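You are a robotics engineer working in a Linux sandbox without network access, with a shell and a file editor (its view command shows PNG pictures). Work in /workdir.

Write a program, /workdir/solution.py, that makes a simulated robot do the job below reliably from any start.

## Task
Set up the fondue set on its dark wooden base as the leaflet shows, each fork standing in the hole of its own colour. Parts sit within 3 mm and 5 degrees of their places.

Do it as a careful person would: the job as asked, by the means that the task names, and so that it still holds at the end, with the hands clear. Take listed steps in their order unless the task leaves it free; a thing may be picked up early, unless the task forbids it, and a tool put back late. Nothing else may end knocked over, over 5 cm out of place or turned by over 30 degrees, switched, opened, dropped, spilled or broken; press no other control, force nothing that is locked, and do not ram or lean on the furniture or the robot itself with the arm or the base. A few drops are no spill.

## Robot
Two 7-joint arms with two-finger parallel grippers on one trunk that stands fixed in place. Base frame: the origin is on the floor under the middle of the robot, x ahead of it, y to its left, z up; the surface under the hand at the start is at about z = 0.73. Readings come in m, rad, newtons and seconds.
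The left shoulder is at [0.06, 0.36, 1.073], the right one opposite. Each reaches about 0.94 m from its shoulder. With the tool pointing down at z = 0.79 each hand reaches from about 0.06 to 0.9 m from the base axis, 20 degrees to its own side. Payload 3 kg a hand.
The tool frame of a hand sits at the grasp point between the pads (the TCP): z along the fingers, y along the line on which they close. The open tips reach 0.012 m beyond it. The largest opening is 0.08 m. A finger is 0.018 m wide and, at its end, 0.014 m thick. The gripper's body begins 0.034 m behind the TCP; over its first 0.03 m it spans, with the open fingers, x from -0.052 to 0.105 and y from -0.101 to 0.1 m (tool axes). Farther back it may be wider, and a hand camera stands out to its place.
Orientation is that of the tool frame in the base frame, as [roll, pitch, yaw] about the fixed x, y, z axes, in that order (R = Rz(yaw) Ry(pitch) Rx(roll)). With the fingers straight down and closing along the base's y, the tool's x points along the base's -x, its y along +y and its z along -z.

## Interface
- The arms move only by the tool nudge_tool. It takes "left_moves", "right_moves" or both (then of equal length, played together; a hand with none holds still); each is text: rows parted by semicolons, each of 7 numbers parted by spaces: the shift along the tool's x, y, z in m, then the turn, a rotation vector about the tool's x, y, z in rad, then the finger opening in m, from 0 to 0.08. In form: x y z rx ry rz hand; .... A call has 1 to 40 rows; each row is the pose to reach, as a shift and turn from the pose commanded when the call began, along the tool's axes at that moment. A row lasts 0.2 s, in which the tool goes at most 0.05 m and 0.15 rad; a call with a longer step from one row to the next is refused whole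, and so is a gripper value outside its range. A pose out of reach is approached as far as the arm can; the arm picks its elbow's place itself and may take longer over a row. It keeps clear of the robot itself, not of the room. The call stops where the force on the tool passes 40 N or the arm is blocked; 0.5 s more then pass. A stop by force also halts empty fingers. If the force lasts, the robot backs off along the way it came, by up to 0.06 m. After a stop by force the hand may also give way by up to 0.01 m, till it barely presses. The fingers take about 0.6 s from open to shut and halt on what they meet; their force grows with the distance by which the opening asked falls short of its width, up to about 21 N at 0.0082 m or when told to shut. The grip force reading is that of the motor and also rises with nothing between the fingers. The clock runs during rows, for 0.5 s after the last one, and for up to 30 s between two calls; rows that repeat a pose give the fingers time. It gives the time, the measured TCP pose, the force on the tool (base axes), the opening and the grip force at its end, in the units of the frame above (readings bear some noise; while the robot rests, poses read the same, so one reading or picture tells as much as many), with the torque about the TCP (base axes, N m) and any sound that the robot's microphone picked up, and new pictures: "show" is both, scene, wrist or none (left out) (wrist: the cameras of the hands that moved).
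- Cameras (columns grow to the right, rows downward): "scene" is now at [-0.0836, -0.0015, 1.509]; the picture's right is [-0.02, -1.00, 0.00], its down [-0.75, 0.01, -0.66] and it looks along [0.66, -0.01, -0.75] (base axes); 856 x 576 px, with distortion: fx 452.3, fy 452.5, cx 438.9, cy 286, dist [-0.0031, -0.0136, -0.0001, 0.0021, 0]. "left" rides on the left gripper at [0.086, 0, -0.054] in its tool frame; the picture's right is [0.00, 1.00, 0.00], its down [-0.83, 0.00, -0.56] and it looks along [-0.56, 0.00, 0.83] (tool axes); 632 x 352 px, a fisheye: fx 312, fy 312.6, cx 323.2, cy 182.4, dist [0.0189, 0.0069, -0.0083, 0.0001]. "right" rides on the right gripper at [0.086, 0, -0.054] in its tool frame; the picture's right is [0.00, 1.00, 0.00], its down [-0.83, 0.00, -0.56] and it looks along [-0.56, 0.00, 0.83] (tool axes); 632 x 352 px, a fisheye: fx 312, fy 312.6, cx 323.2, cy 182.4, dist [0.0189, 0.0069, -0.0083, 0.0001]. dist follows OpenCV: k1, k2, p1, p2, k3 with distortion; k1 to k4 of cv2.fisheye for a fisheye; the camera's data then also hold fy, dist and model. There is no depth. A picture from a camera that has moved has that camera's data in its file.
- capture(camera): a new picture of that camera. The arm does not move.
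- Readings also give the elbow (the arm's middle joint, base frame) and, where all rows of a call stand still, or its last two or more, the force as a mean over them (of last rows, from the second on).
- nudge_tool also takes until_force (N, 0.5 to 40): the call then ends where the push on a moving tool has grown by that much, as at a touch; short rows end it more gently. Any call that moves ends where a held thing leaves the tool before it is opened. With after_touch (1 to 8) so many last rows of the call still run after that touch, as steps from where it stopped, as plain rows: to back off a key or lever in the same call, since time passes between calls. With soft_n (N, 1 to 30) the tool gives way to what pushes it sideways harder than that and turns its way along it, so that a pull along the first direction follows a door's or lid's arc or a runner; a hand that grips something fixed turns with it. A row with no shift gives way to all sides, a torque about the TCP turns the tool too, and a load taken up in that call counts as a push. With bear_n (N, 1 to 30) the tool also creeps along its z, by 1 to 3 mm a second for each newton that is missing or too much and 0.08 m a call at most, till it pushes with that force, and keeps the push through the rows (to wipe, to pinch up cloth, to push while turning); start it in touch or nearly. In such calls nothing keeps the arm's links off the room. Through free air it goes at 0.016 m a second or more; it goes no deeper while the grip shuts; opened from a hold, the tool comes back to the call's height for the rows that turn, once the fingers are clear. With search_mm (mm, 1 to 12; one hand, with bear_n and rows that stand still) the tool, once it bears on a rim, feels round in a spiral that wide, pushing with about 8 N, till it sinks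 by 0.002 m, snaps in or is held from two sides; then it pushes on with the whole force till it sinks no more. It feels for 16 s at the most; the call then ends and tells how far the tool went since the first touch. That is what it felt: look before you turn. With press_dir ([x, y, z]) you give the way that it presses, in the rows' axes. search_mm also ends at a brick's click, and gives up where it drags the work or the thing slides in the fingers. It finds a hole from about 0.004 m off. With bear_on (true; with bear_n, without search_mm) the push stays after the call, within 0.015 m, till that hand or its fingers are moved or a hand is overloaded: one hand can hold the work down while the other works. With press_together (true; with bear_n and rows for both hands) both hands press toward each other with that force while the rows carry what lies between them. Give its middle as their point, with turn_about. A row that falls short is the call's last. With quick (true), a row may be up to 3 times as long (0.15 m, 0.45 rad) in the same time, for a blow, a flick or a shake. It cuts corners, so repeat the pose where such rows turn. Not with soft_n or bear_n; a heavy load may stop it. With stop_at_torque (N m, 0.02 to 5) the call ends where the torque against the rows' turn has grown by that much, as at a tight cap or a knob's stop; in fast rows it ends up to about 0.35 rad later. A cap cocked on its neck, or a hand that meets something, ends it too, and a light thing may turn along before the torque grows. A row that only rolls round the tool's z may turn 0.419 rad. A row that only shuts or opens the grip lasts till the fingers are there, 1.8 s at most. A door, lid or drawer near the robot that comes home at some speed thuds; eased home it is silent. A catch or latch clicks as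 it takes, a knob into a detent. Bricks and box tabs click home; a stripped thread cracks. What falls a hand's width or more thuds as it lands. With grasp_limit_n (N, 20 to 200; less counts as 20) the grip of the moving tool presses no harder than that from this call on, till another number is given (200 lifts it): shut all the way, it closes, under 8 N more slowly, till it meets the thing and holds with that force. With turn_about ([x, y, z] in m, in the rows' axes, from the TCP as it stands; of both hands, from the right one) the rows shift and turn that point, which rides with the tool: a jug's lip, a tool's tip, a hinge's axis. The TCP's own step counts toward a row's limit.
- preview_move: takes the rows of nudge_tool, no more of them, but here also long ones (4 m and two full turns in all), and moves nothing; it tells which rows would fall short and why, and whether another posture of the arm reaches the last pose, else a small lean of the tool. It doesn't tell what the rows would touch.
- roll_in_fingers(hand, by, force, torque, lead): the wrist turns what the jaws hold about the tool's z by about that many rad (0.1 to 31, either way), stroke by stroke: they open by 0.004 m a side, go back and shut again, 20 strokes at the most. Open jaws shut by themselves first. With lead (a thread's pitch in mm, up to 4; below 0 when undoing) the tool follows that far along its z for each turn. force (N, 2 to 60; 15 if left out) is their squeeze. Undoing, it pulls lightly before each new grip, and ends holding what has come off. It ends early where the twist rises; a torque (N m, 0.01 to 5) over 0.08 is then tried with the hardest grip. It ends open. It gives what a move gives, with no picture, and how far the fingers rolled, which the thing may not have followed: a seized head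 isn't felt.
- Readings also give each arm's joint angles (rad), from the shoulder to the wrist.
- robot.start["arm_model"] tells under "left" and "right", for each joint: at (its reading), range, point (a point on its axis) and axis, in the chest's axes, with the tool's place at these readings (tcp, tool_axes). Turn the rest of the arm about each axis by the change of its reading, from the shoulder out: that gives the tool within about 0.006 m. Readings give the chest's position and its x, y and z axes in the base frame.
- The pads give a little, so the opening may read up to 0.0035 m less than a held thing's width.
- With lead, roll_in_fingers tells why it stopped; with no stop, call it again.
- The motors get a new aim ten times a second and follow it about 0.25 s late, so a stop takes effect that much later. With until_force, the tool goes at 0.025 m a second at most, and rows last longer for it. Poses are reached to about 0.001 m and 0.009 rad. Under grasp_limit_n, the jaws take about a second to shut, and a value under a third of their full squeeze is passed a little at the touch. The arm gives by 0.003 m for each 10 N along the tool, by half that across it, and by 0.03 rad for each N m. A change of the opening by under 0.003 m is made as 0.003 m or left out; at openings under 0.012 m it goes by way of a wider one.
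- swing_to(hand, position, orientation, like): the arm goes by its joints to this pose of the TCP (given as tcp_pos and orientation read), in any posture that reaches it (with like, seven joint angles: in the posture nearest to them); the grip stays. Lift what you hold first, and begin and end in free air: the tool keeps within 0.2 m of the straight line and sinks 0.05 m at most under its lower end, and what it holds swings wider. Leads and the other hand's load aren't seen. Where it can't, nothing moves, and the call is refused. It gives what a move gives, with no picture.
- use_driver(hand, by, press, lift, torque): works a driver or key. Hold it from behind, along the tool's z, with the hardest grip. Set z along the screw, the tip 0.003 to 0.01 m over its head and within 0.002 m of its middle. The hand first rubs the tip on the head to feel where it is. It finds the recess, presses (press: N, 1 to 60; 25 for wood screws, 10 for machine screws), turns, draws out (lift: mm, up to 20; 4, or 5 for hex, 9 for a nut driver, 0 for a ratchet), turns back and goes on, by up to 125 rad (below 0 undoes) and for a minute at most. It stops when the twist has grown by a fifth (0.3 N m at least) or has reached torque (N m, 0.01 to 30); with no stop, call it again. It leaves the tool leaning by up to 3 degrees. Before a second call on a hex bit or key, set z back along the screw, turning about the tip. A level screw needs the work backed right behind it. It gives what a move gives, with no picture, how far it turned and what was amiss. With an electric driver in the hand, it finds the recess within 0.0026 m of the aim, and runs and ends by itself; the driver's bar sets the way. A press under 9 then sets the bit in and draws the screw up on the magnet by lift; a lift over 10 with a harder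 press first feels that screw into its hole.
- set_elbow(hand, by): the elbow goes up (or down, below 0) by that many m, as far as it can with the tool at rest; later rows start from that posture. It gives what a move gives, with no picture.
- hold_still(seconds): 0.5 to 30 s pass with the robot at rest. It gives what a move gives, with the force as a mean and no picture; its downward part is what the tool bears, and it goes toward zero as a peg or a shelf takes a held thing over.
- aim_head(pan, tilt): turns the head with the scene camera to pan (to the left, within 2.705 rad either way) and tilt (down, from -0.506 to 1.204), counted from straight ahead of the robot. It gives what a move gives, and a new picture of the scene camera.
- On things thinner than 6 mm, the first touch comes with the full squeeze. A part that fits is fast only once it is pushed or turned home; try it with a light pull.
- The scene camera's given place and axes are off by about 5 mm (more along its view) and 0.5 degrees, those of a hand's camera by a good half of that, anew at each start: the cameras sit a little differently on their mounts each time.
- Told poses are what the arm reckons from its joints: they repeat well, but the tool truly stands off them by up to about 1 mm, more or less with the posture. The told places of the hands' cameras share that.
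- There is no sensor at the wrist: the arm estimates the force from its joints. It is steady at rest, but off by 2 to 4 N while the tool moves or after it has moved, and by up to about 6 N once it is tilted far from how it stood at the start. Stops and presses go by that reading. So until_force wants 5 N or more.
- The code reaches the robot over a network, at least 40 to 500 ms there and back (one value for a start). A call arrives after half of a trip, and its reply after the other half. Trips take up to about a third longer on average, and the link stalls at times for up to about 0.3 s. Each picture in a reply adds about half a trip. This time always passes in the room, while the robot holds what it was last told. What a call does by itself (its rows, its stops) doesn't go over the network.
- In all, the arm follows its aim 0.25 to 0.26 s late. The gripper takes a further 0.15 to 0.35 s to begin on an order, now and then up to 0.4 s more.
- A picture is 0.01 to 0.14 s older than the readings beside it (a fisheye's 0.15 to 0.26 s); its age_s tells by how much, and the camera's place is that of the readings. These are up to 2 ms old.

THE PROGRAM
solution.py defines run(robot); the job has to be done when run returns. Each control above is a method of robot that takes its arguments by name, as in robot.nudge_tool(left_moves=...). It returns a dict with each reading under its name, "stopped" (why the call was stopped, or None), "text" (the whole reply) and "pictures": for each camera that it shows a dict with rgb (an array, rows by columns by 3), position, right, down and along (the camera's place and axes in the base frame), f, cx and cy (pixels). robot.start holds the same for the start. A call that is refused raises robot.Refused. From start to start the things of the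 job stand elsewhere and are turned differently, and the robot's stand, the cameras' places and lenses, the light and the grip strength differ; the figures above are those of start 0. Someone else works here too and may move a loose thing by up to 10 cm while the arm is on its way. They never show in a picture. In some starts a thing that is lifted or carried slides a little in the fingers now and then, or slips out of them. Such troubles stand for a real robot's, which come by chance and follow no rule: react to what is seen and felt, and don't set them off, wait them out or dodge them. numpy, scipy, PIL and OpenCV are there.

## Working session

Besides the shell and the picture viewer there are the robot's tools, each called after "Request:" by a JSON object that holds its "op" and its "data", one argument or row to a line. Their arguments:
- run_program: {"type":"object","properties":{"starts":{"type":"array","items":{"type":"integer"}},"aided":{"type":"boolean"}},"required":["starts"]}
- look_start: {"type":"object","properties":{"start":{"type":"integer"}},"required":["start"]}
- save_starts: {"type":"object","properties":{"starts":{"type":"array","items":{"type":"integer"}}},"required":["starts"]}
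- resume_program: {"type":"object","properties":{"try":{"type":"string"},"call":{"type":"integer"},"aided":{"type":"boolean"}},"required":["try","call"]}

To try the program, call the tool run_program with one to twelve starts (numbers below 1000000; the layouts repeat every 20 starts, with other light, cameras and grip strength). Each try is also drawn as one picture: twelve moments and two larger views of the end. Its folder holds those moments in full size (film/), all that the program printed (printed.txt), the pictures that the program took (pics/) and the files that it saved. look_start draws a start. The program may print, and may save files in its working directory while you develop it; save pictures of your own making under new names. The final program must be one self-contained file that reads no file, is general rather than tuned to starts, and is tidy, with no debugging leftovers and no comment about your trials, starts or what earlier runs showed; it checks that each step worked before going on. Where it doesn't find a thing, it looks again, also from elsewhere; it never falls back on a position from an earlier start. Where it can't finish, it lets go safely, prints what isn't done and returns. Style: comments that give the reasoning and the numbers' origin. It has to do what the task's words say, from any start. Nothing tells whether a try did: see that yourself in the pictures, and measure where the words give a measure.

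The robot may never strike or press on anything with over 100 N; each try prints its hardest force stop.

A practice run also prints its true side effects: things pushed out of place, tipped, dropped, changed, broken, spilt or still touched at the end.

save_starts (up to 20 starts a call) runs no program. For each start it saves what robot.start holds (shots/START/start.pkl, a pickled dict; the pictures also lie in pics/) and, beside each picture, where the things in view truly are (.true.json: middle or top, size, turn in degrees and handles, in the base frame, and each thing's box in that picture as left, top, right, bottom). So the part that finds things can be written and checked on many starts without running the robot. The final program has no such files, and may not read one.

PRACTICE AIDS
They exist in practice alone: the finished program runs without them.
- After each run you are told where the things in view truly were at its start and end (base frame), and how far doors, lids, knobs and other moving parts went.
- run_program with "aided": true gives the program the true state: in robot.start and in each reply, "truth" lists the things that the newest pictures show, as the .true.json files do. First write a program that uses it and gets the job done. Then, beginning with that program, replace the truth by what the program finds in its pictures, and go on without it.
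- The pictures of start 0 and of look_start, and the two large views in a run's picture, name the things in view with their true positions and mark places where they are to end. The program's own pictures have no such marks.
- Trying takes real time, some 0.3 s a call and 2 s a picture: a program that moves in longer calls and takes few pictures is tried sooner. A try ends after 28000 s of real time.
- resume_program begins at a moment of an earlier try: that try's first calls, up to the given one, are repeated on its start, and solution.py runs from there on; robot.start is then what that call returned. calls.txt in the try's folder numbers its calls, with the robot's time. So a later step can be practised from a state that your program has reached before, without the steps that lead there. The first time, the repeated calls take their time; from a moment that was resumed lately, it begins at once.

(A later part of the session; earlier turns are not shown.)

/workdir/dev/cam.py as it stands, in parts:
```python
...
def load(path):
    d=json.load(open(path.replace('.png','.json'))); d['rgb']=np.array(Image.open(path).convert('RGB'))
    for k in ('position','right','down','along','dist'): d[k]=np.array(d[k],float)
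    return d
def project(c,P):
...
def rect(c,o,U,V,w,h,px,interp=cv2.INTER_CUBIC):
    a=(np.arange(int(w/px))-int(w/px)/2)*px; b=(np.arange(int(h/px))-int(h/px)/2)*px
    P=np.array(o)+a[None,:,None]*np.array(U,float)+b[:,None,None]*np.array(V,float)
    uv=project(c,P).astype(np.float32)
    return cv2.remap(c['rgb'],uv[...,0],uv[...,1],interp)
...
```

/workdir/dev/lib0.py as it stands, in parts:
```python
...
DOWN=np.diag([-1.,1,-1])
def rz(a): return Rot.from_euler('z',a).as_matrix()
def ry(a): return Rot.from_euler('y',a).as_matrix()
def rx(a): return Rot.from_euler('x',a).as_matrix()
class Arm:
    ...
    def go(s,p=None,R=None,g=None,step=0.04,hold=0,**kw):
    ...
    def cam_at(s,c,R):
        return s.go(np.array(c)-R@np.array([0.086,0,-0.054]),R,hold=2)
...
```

View /tmp/a0.png

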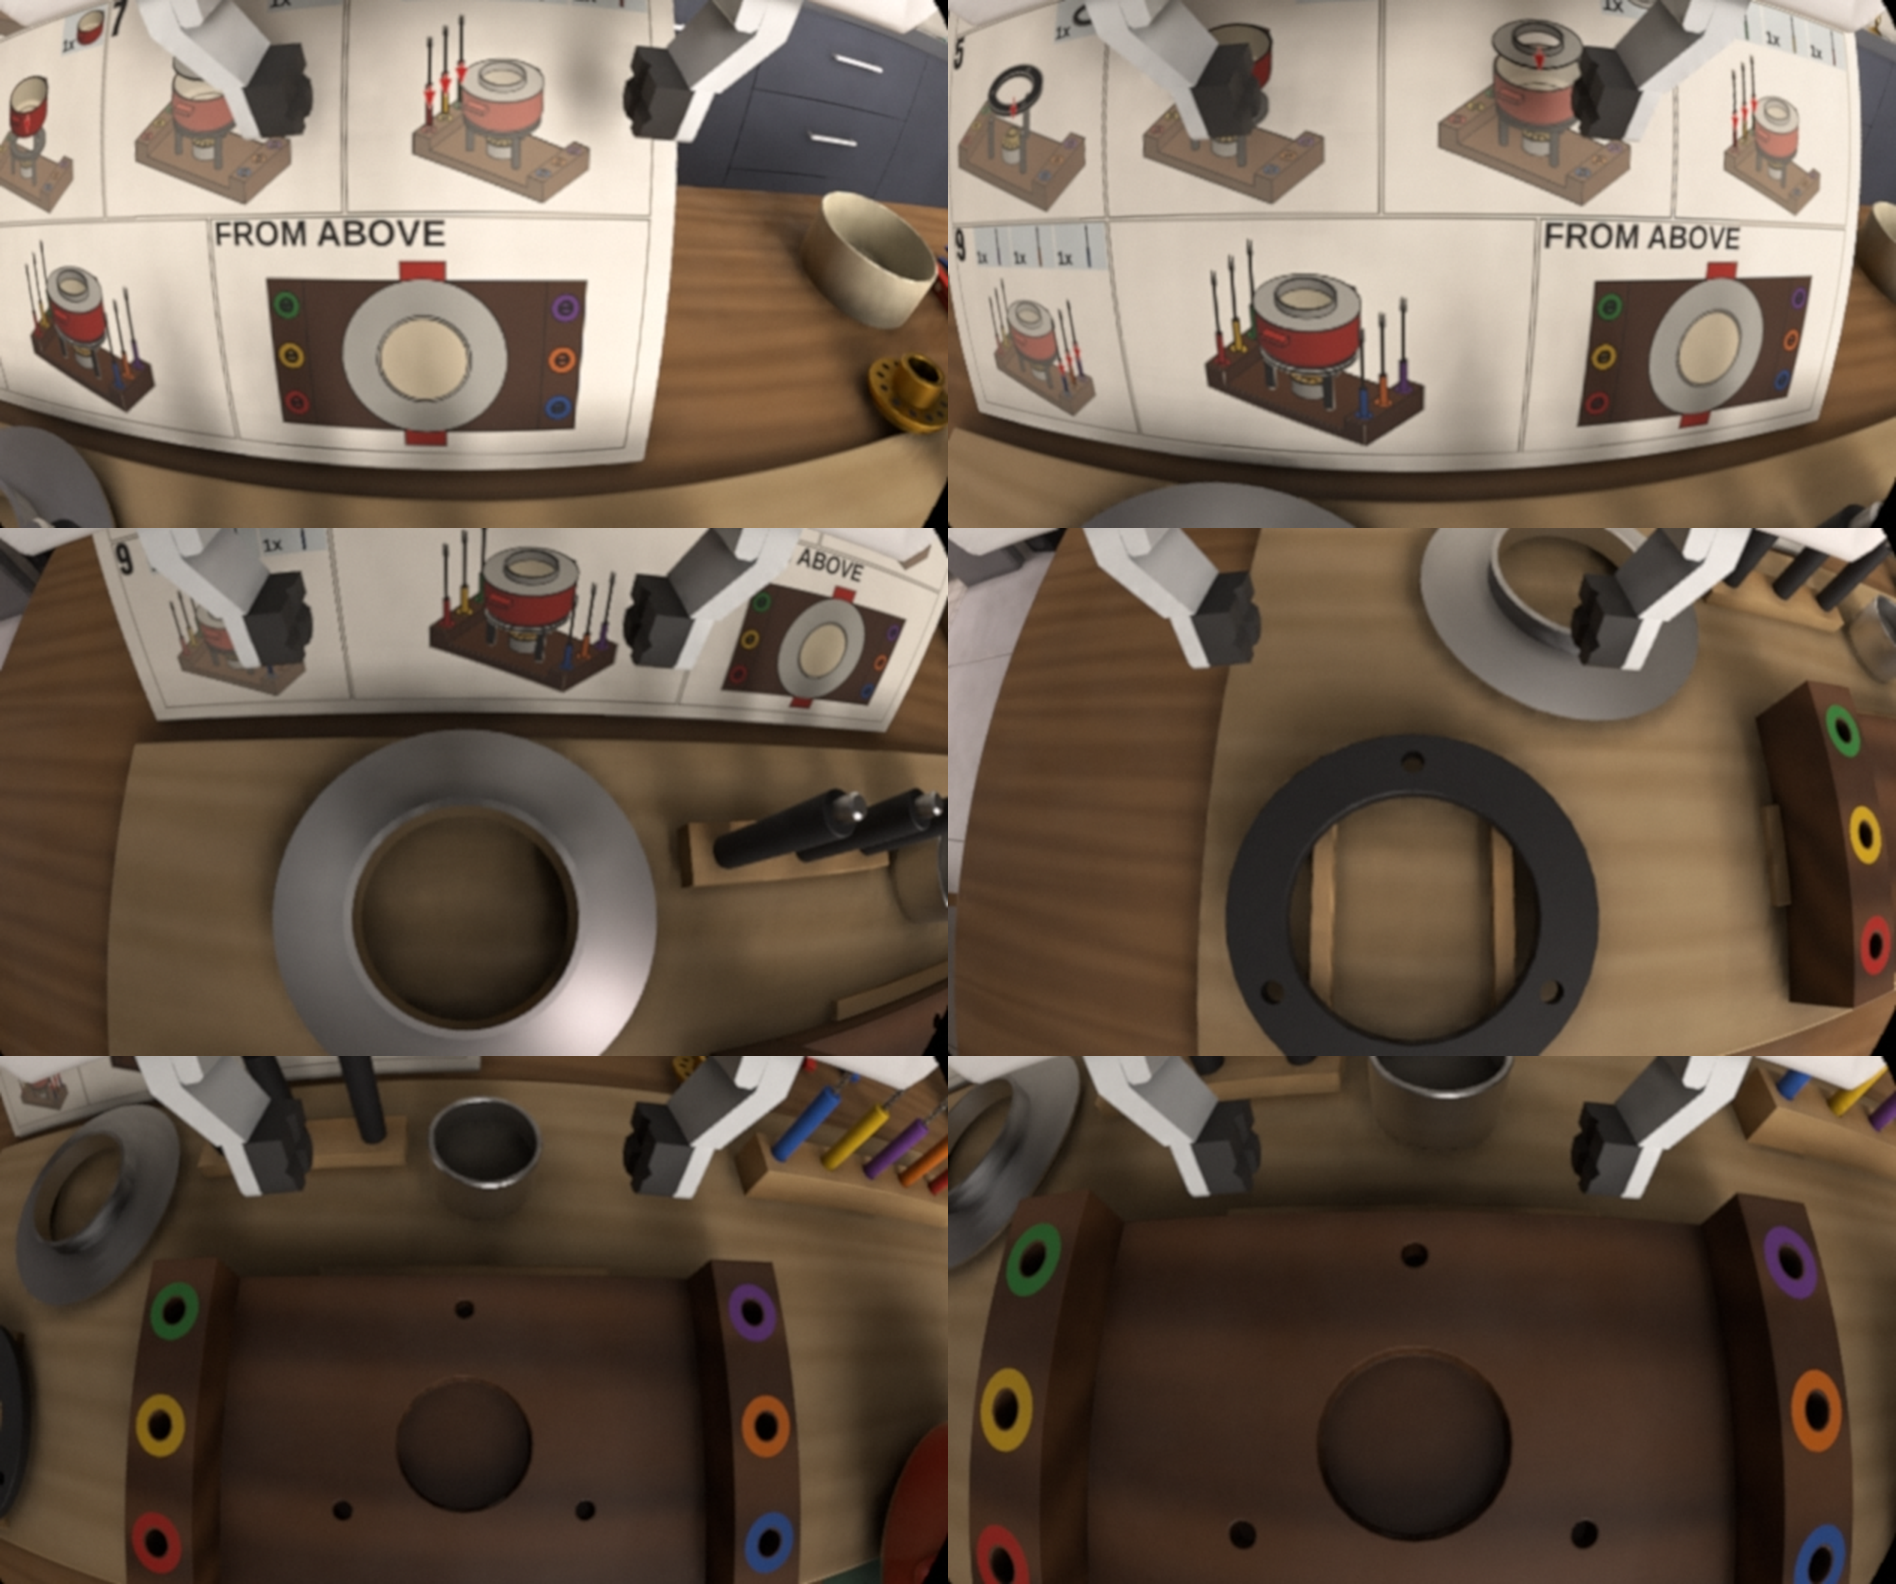

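View /tmp/a1.png

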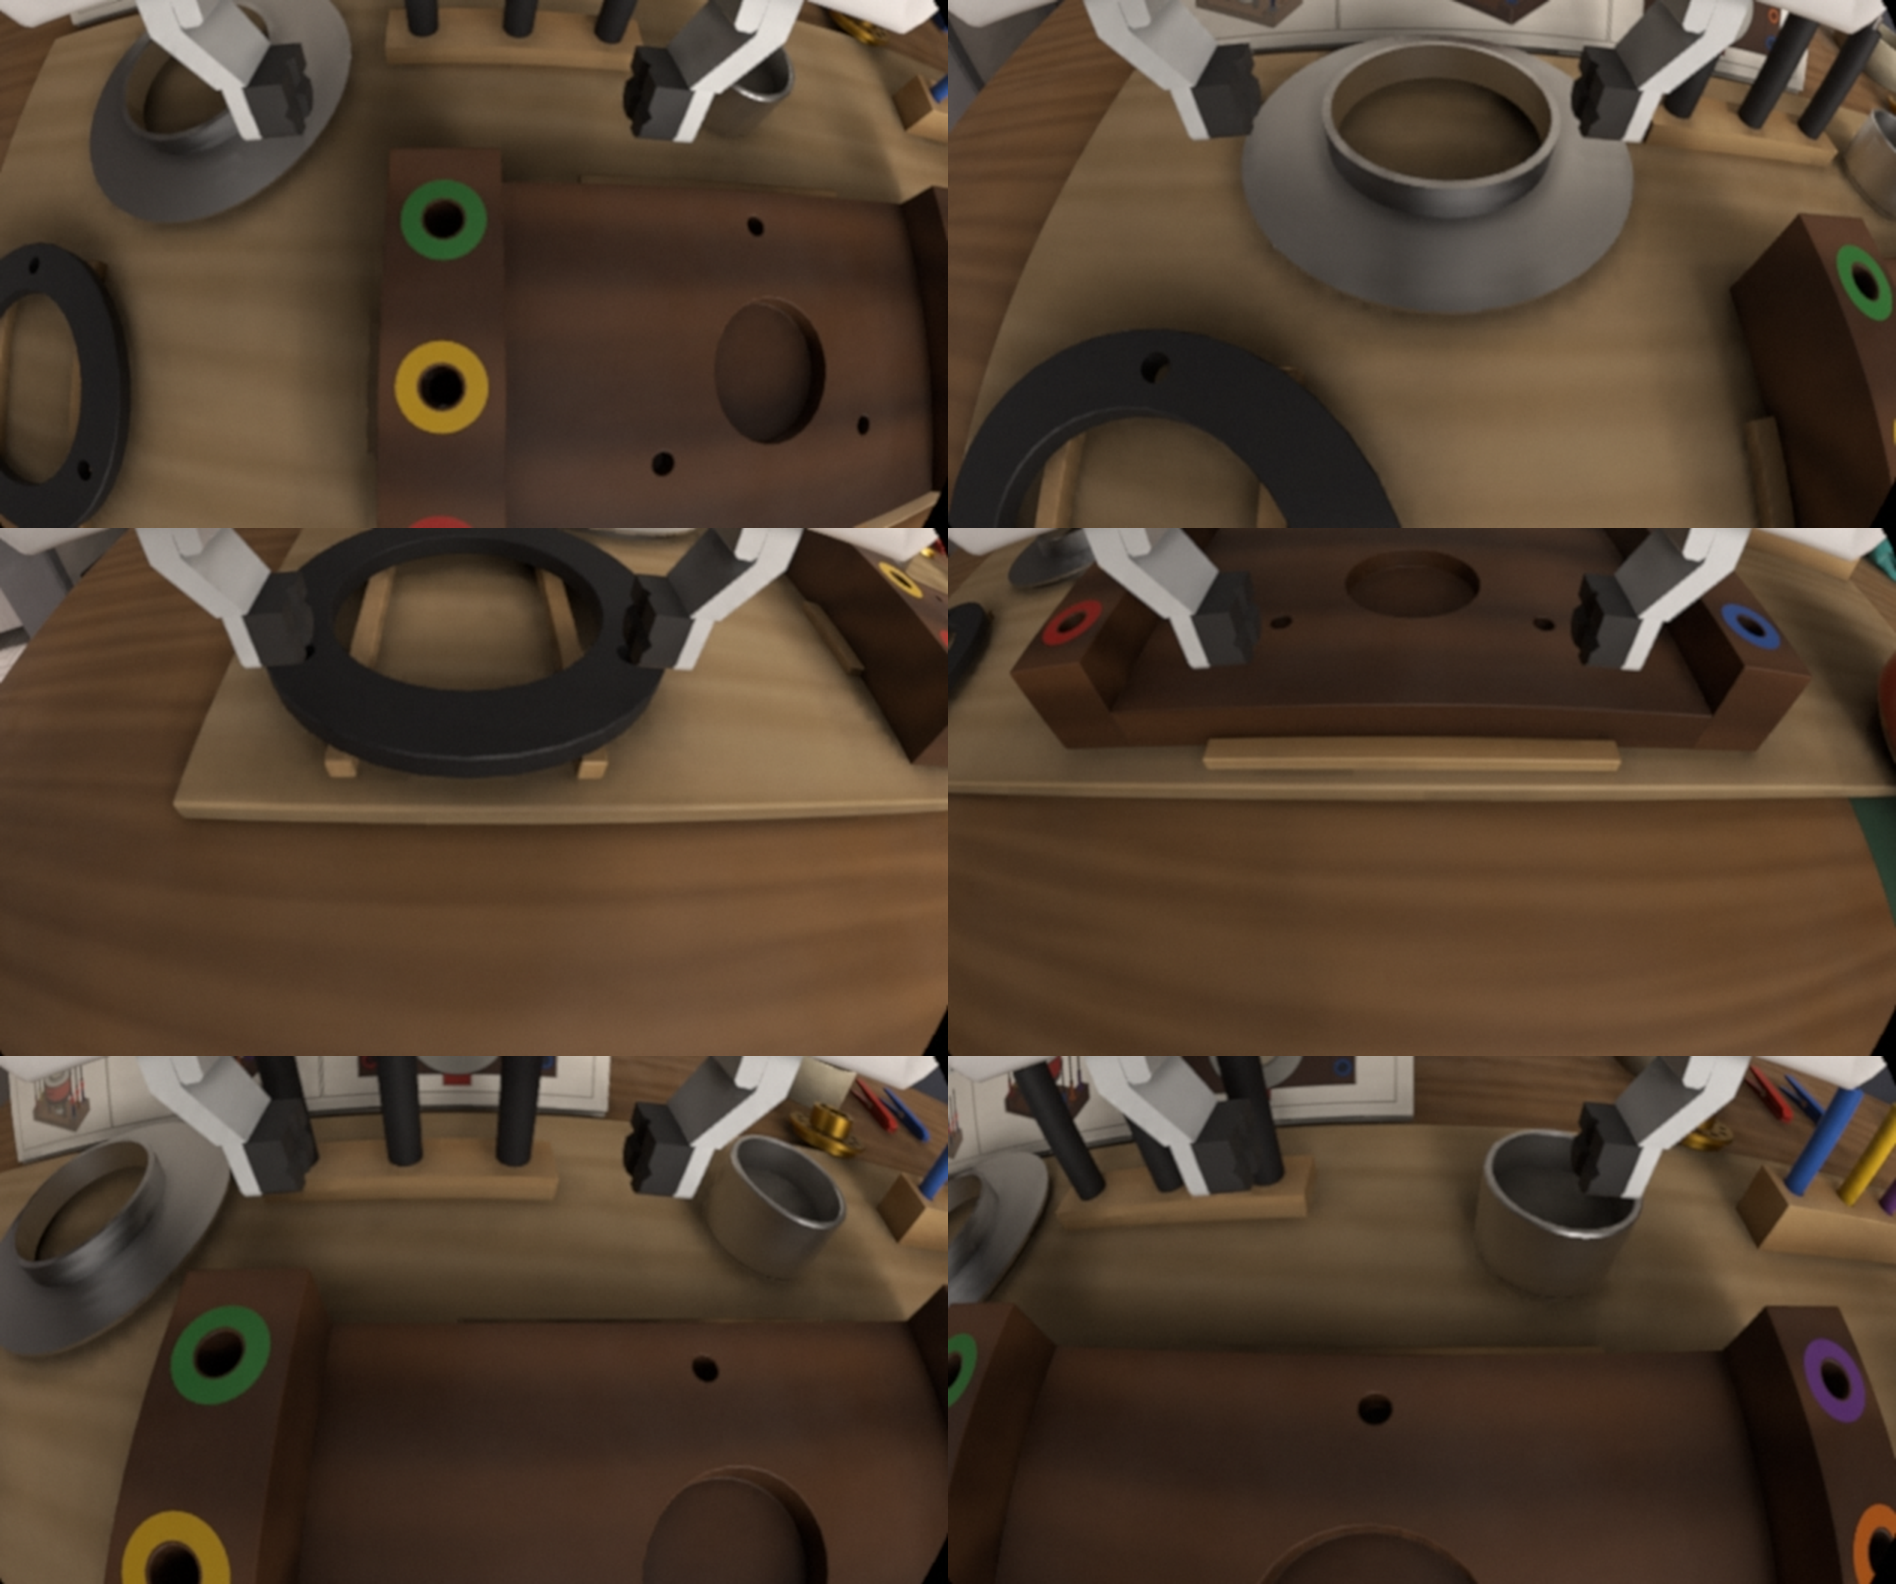

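View /tmp/a2.png

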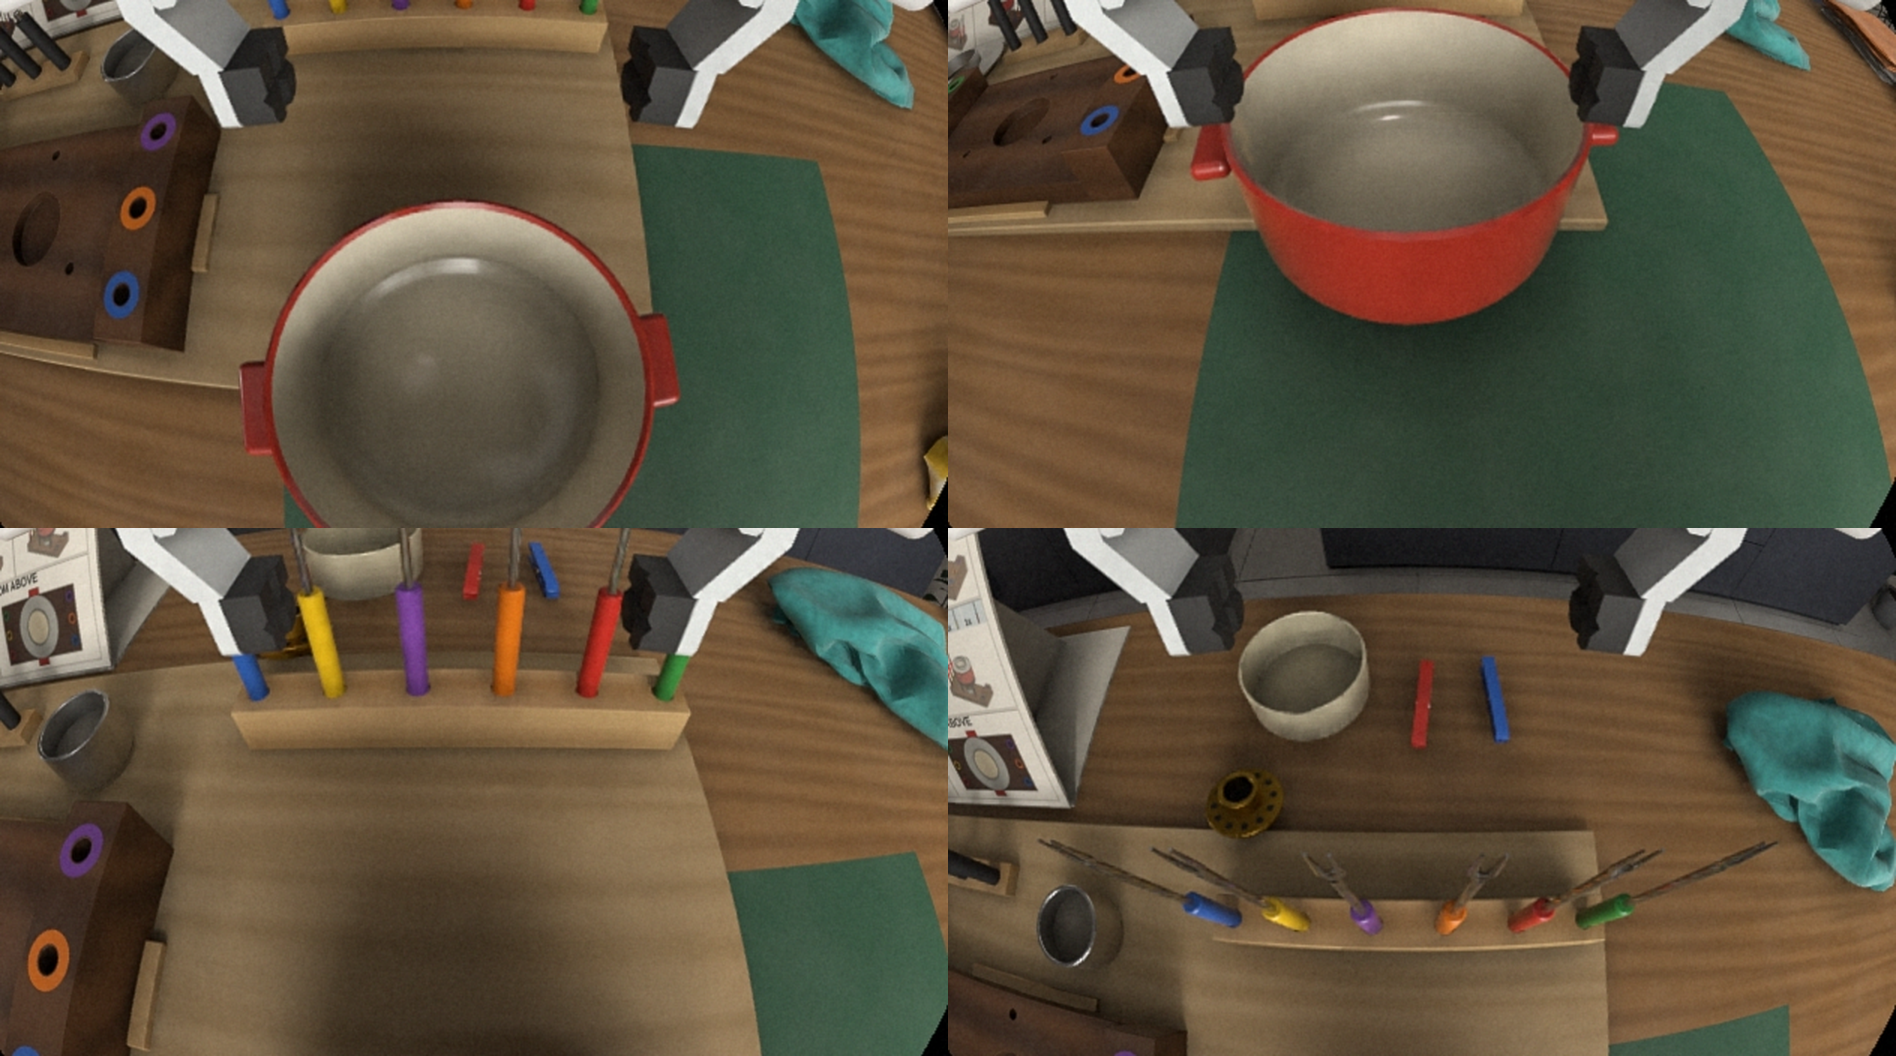

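```bash
cd /workdir; python3 - <<'E'
import sys; sys.path.insert(0,'/workdir/dev')
from cam import *
from scipy.optimize import least_squares
R='/workdir/runs/005_start24/pics/%03d_left.png'
# dark-hole centroids and ring centroids, bundle adjusted
def blob(c,P,r,kind):
    px=0.0002
    im=rect(c,P,[0,-1,0],[-1,0,0],2*r,2*r,px,cv2.INTER_LINEAR).astype(float)
    if kind=='dark':
        g=im.sum(2); bg=np.median(g); m=(g<(bg+np.percentile(g,2))/2)
    else:
        g=im; bg=np.median(np.vstack([im[0],im[-1],im[:,0],im[:,-1]]),0)
        d=im-bg; n=im.shape[0]; yy,xx=np.mgrid[:n,:n]; rr=np.hypot(xx-n/2,yy-n/2)*px
        fg=np.median(im[(rr>0.0085)&(rr<0.0115)],0)-bg
        m=(d@fg)/(fg@fg)>0.5
        from scipy.ndimage import binary_fill_holes
        m0=m; m=binary_fill_holes(m)
    n,l,st,ce=cv2.connectedComponentsWithStats(m.astype(np.uint8))
    k=1+np.argmax(st[1:,4]); n=im.shape[0]
    Q=np.array(P)+np.array([-(ce[k,1]-n/2)*px,-(ce[k,0]-n/2)*px,0])
    return Q,2*np.sqrt(st[k,4]/np.pi)*px,(2*np.sqrt((m&~m0).sum()/np.pi)*px if kind!='dark' else 0)
F={'g':([.623,.175,.784],'c'),'y':([.573,.175,.784],'c'),'r':([.523,.175,.784],'c'),'p':([.623,-.075,.784],'c'),'o':([.573,-.075,.784],'c'),'b':([.523,-.075,.784],'c'),
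'h0':([.633,.05,.757],'dark'),'h1':([.543,.102,.757],'dark'),'h2':([.543,-.002,.757],'dark')}
obs={}
for n in (21,24,26,40,45,47):
    c=load(R%n)
    for k,(P,kind) in F.items():
        uv=project(c,P)
        if not(25<uv[0]<607 and 20<uv[1]<335): continue
        Q,d,di=blob(c,P,0.018 if kind=='c' else 0.011,kind)
        print(n,k,np.round(Q,4),round(d,4),round(di,4))
        obs.setdefault(k,[]).append((n,c,project(c,Q)))
for k,o in obs.items():
    r=least_squares(lambda P:np.concatenate([project(c,P)-uv for n,c,uv in o]),F[k][0],loss='soft_l1')
    print(k,np.round(r.x,4),len(o),np.round(np.abs(r.fun).max(),1))
E
```

```text
21 g [0.6225 0.1712 0.784 ] 0.026 0.0118
21 y [0.5743 0.1714 0.784 ] 0.0259 0.0126
21 r [0.5261 0.1716 0.784 ] 0.0265 0.0123
21 p [ 0.6217 -0.0739  0.784 ] 0.0254 0.0129
21 o [ 0.5735 -0.0738  0.784 ] 0.0251 0.0133
21 b [ 0.5254 -0.0737  0.784 ] 0.0256 0.0126
21 h0 [0.631  0.0483 0.757 ] 0.0079 0
21 h1 [0.5449 0.0986 0.757 ] 0.0082 0
21 h2 [ 0.5447 -0.0014  0.757 ] 0.0083 0
24 g [0.6193 0.1715 0.784 ] 0.0314 0.0
24 y [0.5742 0.1765 0.784 ] 0.0332 0.0116
24 p [ 0.6211 -0.0716  0.784 ] 0.0254 0.0122
24 o [ 0.5738 -0.0715  0.784 ] 0.0249 0.0128
24 h0 [0.631  0.0483 0.757 ] 0.0081 0
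24 h1 [0.5456 0.0982 0.757 ] 0.0083 0
24 h2 [ 0.5453 -0.0008  0.757 ] 0.0084 0
26 g [0.622 0.175 0.784] 0.025 0.0131
26 y [0.5743 0.1752 0.784 ] 0.0252 0.013
26 h0 [0.6308 0.0517 0.757 ] 0.0079 0
26 h1 [0.5451 0.1015 0.757 ] 0.0083 0
26 h2 [0.5449 0.0023 0.757 ] 0.0079 0
40 r [0.5277 0.172  0.784 ] 0.0234 0.0
40 b [ 0.5197 -0.0704  0.784 ] 0.0296 0.0153
40 h1 [0.5414 0.0975 0.757 ] 0.0076 0
40 h2 [ 0.5408 -0.0011  0.757 ] 0.0077 0
45 g [0.6237 0.1721 0.784 ] 0.0246 0.0129
45 h0 [0.6328 0.0507 0.757 ] 0.0079 0
47 p [ 0.6238 -0.071   0.784 ] 0.0253 0.0119
47 h0 [0.6332 0.0482 0.757 ] 0.008 0
g [0.6239 0.1748 0.7798] 4 5.5
y [0.5742 0.1751 0.7847] 3 5.3
r [0.5264 0.1709 0.7848] 2 0.2
p [ 0.6246 -0.0791  0.7773] 3 4.4
o [ 0.5738 -0.078   0.7783] 2 0.3
b [ 0.5247 -0.0757  0.7809] 2 0.4
h0 [0.6335 0.0484 0.7531] 5 3.0
h1 [0.5448 0.0994 0.754 ] 4 1.4
h2 [ 0.5445 -0.0021  0.7538] 4 1.0
```

```bash
cd /workdir; python3 - <<'E'
import pickle,numpy as np
from scipy.spatial.transform import Rotation as Rot
for s in range(0,20,3):
    d=pickle.load(open(f'shots/{s}/start.pkl','rb'))
    for h in('left','right'):
        c=d['pictures'][h]; R=Rot.from_euler('xyz',d[h+'_orientation']).as_matrix()
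        print(s,h,np.round(R.T@(c['position']-d[h+'_tcp_pos']),4),np.round(R.T@c['along'],4),np.round(R.T@c['right'],4),c['f'],c['cx'],c['cy'],c['rgb'].shape[:2],end=' | ')
    print(d['pictures']['scene']['f'],d['pictures']['scene']['rgb'].shape)
E
cat dev/lib0.py > solution.py; cat >> solution.py <<'E'
import pickle
def run(robot):
    L=Arm(robot,'left'); Rr=Arm(robot,'right')
    log=[]
    def shot(A,tag):
        d=A.shot(); log.append((tag,A.side,{k:v for k,v in A.last.items() if k!='pictures'},d['pictures'][A.side]))
    B=np.array([0.677,-0.1,0.784])
    Rr.go([0.6,-0.1,1.12],DOWN)
    L.go([0.6,0.35,1.12],DOWN)
    L.cam_at([0.6,0.27,1.2],rz(-1.57)@ry(-0.9)@DOWN); shot(L,'hand0')
    Rr.go(R=rz(1.57)@DOWN,hold=2); shot(L,'hand1')
    Rr.go(R=rz(-1.57)@DOWN,g=0.02,hold=4); shot(L,'hand2')
    Rr.go(R=DOWN,g=0.08)
    L.go([0.5,0.45,1.12],DOWN)
    for A in (Rr,L):
        A.go([0.66,-0.1 if A is Rr else -0.05,1.05],DOWN)
        for z in (0.98,0.9):
            for a in (0,-0.8,-1.5,0.8,1.5):
                if z<0.95 and A is L: continue
                A.go([0.69,-0.1 if A is Rr else -0.05,z],rz(a)@DOWN,hold=2); shot(A,'cal')
        for p,R in (([0.62,-0.1,0.97],ry(0.4)@DOWN),([0.74,-0.1,0.95],ry(-0.2)@DOWN),([0.68,-0.15,0.97],rx(0.3)@DOWN),([0.68,-0.05,0.97],rx(-0.3)@DOWN)):
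            A.go(p,R,hold=2); shot(A,'cal')
        for g in (0.04,0.0,0.08):
            A.go(g=g,hold=5); shot(A,'finger')
        A.go([0.66,-0.1,1.08],DOWN)
        if A is Rr:
            # from the far side, looking back at the legs, crown and collar
            A.go([0.66,-0.15,1.08],rz(1.57)@DOWN); d=A.go(R=rz(3.1)@DOWN); print(d['text'])
            for p in ([0.60,-0.195,0.86],[0.56,-0.07,0.87],[0.55,-0.05,0.81]):
                A.go([p[0],p[1],0.9]); A.go(p,hold=2); shot(A,'back'); A.go([p[0],p[1],0.9])
            A.go([0.66,-0.2,0.93]);A.go([0.67,-0.35,0.93]); A.go([0.62,-0.35,0.80],hold=2); shot(A,'back');A.go([0.67,-0.35,0.93])
            A.go([0.66,-0.3,1.1]); A.go(R=rz(1.57)@DOWN); A.go([0.55,-0.45,1.12],DOWN)
    L.go([0.5,0.2,1.08],DOWN)
    L.go([0.46,0.2,0.98],ry(-0.3)@DOWN,hold=2); shot(L,'fork')
    L.go([0.47,0.21,0.93],ry(-0.5)@DOWN,hold=2); shot(L,'fork')
    L.go([0.42,0.1,0.93],DOWN,hold=2); shot(L,'cup')
    L.go([0.42,0.1,0.83],DOWN,hold=2); shot(L,'cup')
    L.go([0.42,0.1,1.05],DOWN)
    pickle.dump(log,open('log.pkl','wb'))
E
```

```text
0 left [ 0.086   0.0001 -0.0542] [-0.563   0.0015  0.8266] [2.7e-03 1.0e+00 1.0e-04] 312.0 323.2 182.4 (352, 632) | 0 right [ 0.087  -0.     -0.0539] [-5.628e-01 -1.000e-04  8.266e-01] [0.0017 1.     0.0012] 312.0 323.2 182.4 (352, 632) | 452.3 (576, 856, 3)
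3 left [ 0.0859  0.     -0.0545] [-5.624e-01  5.000e-04  8.268e-01] [ 4.e-04  1.e+00 -3.e-04] 312.0 323.2 182.4 (352, 632) | 3 right [ 0.0868 -0.0001 -0.0538] [-5.627e-01 -2.000e-04  8.267e-01] [9.e-04 1.e+00 9.e-04] 312.0 323.2 182.4 (352, 632) | 440.8 (576, 856, 3)
6 left [ 0.0859 -0.0001 -0.0543] [-5.631e-01  5.000e-04  8.264e-01] [-3.e-04  1.e+00 -8.e-04] 312.0 323.2 182.4 (352, 632) | 6 right [ 0.0869 -0.     -0.0539] [-5.625e-01  2.000e-04  8.268e-01] [-6.e-04  1.e+00 -6.e-04] 312.0 323.2 182.4 (352, 632) | 399.7 (576, 856, 3)
9 left [ 0.0857 -0.0004 -0.0545] [-0.5605 -0.0009  0.8281] [-5.e-04  1.e+00  8.e-04] 312.0 323.2 182.4 (352, 632) | 9 right [ 0.0868  0.0006 -0.054 ] [-0.5607 -0.0013  0.828 ] [-8.0e-04  1.0e+00  1.1e-03] 312.0 323.2 182.4 (352, 632) | 439.8 (576, 856, 3)
12 left [ 0.0864  0.0001 -0.0543] [-5.613e-01  4.000e-04  8.276e-01] [-5.e-04  1.e+00 -7.e-04] 312.0 323.2 182.4 (352, 632) | 12 right [ 0.086  -0.0008 -0.0534] [-5.625e-01 -5.000e-04  8.269e-01] [-1.5e-03  1.0e+00 -6.0e-04] 312.0 323.2 182.4 (352, 632) | 420.3 (576, 856, 3)
15 left [ 0.0865 -0.     -0.0547] [-5.633e-01  2.000e-04  8.263e-01] [0.0017 1.     0.0011] 312.0 323.2 182.4 (352, 632) | 15 right [ 0.0853  0.     -0.0538] [-0.5616  0.0009  0.8274] [ 1.1e-03  1.0e+00 -3.0e-04] 312.0 323.2 182.4 (352, 632) | 456.3 (576, 856, 3)
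18 left [ 0.0859  0.0003 -0.0546] [-5.622e-01  6.000e-04  8.271e-01] [-7.0e-04  1.0e+00 -1.3e-03] 312.0 323.2 182.4 (352, 632) | 18 right [ 0.0865 -0.0004 -0.0538] [-5.614e-01 -7.000e-04  8.276e-01] [-0.0012  1.     -0.    ] 312.0 323.2 182.4 (352, 632) | 380.3 (576, 856, 3)
```

Request:
{"op": "run_program", "data": {
  "starts": [0],
  "aided": true
}}

```text
start 0: the program ran to its end; ended at 180 s after 104 calls; force stops 2, the hardest at 56 N; side effects: none; picture: runs/006_start0/film.png
truly, at the start (base frame, m): burner cup middle [0.447, 0.09, 0.754], turned -26.0 degrees; burner crown middle [0.525, -0.07, 0.751], turned 90.0 degrees; stand leg middle [0.515, -0.15, 0.786], turned 90.0 degrees; stand leg middle [0.515, -0.195, 0.786], turned 90.0 degrees; stand leg middle [0.515, -0.24, 0.786], turned 90.0 degrees; pot ring middle [0.695, -0.43, 0.751], turned 90.0 degrees; cheese pot middle [0.647, 0.211, 0.779], turned -169.0 degrees; splash collar middle [0.537, -0.35, 0.751], turned 90.0 degrees; fondue fork middle [0.525, 0.253, 0.836], turned 90.0 degrees; fondue fork middle [0.525, 0.127, 0.836], turned 90.0 degrees; fondue fork middle [0.525, 0.295, 0.836], turned 90.0 degrees; fondue fork middle [0.525, 0.085, 0.836], turned 90.0 degrees; fondue fork middle [0.525, 0.211, 0.836], turned 90.0 degrees; fondue fork middle [0.525, 0.169, 0.836], turned 90.0 degrees; fondue parts board middle [0.615, -0.1, 0.749], turned 90.0 degrees; fondue base middle [0.677, -0.1, 0.761], turned 90.0 degrees
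truly, at the end (base frame, m): burner cup middle [0.396, 0.028, 0.754], turned -25.0 degrees; burner crown middle [0.492, -0.125, 0.751], turned 95.0 degrees; stand leg middle [0.489, -0.206, 0.786], turned 95.0 degrees; stand leg middle [0.493, -0.251, 0.786], turned 95.0 degrees; stand leg middle [0.498, -0.296, 0.786], turned 95.0 degrees; pot ring middle [0.695, -0.468, 0.751], turned 95.0 degrees; cheese pot middle [0.588, 0.166, 0.779], turned -164.0 degrees; splash collar middle [0.53, -0.403, 0.751], turned 95.0 degrees; fondue fork middle [0.461, 0.197, 0.836], turned 100.0 degrees; fondue fork middle [0.473, 0.071, 0.836], turned 96.0 degrees; fondue fork middle [0.457, 0.238, 0.836], turned 79.0 degrees; fondue fork middle [0.477, 0.029, 0.836], turned 96.0 degrees; fondue fork middle [0.465, 0.155, 0.836], turned 96.0 degrees; fondue fork middle [0.469, 0.114, 0.836], turned 95.0 degrees; peg tin middle [0.34, 0.11, 0.75], turned 90.0 degrees; peg middle [0.358, 0.199, 0.738], turned 172.0 degrees
clock: 93.1
left_tcp_pos: [0.4994, 0.4498, 1.1198]
left_orientation: [-3.142, 0.001, -3.141]
left_contact_force: [0.0, 1.2, 0.5]
left_torque: [-0.17, -0.07, 0.02]
left_gripper_width: 0.08
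left_grasp_force: 0.0
left_joint angles: [-0.258, -0.335, 0.051, 2.3, 0.019, 1.175, -0.218]
left_elbow: [0.0358, 0.3491, 1.399]
right_tcp_pos: [0.6597, -0.1505, 1.08]
right_orientation: [-3.142, -0.004, -0.042]
right_contact_force: [0.8, -2.8, -0.6]
right_torque: [0.24, -0.16, -0.09]
right_gripper_width: 0.0796
right_grasp_force: 0.0
right_joint angles: [-0.007, 0.276, 0.386, 1.705, -0.113, 1.18, -2.691]
right_elbow: [0.2202, -0.3302, 1.3561]
right joints allow a turn about the tool's z of: [4.887, -1.047]
chest position: [0.0, 0.0001, 1.0731]
chest axes: [[1.0, 0.0, 0.0], [0.0, 1.0, 0.0], [0.0, 0.0, 1.0]]
head pan, tilt: [-0.017, 0.852]
STOP stopped in row 3 (left hand): the force on the tool passed its limit at 44 N (the readings are from after the stop); the commanded pose is now the measured one
STOP stopped in row 4 (left hand): the force on the tool passed its limit at 56 N (the readings are from after the stop); the commanded pose is now the measured one
```

```bash
cd /workdir; ls runs/006_start0; tail -22 runs/006_start0/calls.txt | tr '\n' ';'; python3 - <<'E'
import pickle
from PIL import Image, ImageDraw
log=pickle.load(open('/workdir/runs/006_start0/log.pkl','rb'))
W=Image.new('RGB',(6*316,7*176))
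for i,(tag,side,d,c) in enumerate(log):
    im=Image.fromarray(c['rgb']).rotate(180).resize((316,176),Image.LANCZOS); ImageDraw.Draw(im).text((2,2),f"{i} {tag} {side} t={d['clock']}",fill=(255,255,0))
    W.paste(im,((i%6)*316,(i//6)*176))
W.save('/tmp/a.png')
for i,(tag,side,d,c) in enumerate(log):
    for t in d.get('truth',[]):
        if t['name'] in('fondue base',): print(i,t['centre'],t['yaw'],end='; ')
E
```

```text
calls.txt
film
film.png
log.pkl
pics
printed.txt
solution.py
83 150.5 s capture;84 152.2 s nudge_tool;85 152.5 s capture;86 155.1 s nudge_tool;87 155.4 s capture;88 158.1 s nudge_tool;89 158.3 s capture;90 160.9 s nudge_tool;91 161.2 s capture;92 164.2 s nudge_tool;93 164.6 s capture;94 166.3 s nudge_tool;95 168.9 s nudge_tool;96 170.4 s nudge_tool;97 170.8 s capture;98 173.1 s nudge_tool;99 173.4 s capture;100 175.6 s nudge_tool;101 175.9 s capture;102 177.7 s nudge_tool;103 178.1 s capture;104 180.0 s nudge_tool;0 [0.677, -0.1, 0.761] 90.0; 1 [0.677, -0.1, 0.761] 90.0; 2 [0.677, -0.1, 0.761] 90.0; 3 [0.677, -0.1, 0.761] 90.0; 4 [0.677, -0.1, 0.761] 90.0; 5 [0.677, -0.1, 0.761] 90.0; 6 [0.677, -0.1, 0.761] 90.0; 7 [0.677, -0.1, 0.761] 90.0; 8 [0.677, -0.1, 0.761] 90.0; 9 [0.677, -0.1, 0.761] 90.0; 10 [0.677, -0.1, 0.761] 90.0; 11 [0.677, -0.1, 0.761] 90.0; 12 [0.677, -0.1, 0.761] 90.0; 13 [0.677, -0.1, 0.761] 90.0; 14 [0.677, -0.1, 0.761] 90.0; 15 [0.677, -0.1, 0.761] 90.0; 16 [0.677, -0.1, 0.761] 90.0; 17 [0.677, -0.1, 0.761] 90.0; 18 [0.677, -0.1, 0.761] 90.0; 19 [0.677, -0.1, 0.761] 90.0; 20 [0.677, -0.1, 0.761] 90.0; 21 [0.677, -0.1, 0.761] 90.0; 22 [0.677, -0.1, 0.761] 90.0; 23 [0.677, -0.1, 0.761] 90.0; 24 [0.677, -0.1, 0.761] 90.0; 25 [0.677, -0.1, 0.761] 90.0; 26 [0.677, -0.1, 0.761] 90.0; 27 [0.677, -0.1, 0.761] 90.0; 28 [0.677, -0.1, 0.761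] 90.0; 29 [0.677, -0.1, 0.761] 90.0; 30 [0.677, -0.1, 0.761] 90.0; 31 [0.677, -0.1, 0.761] 90.0; 32 [0.677, -0.1, 0.761] 90.0; 33 [0.677, -0.1, 0.761] 90.0; 34 [0.677, -0.1, 0.761] 90.0; 35 [0.677, -0.1, 0.761] 90.0; 
```

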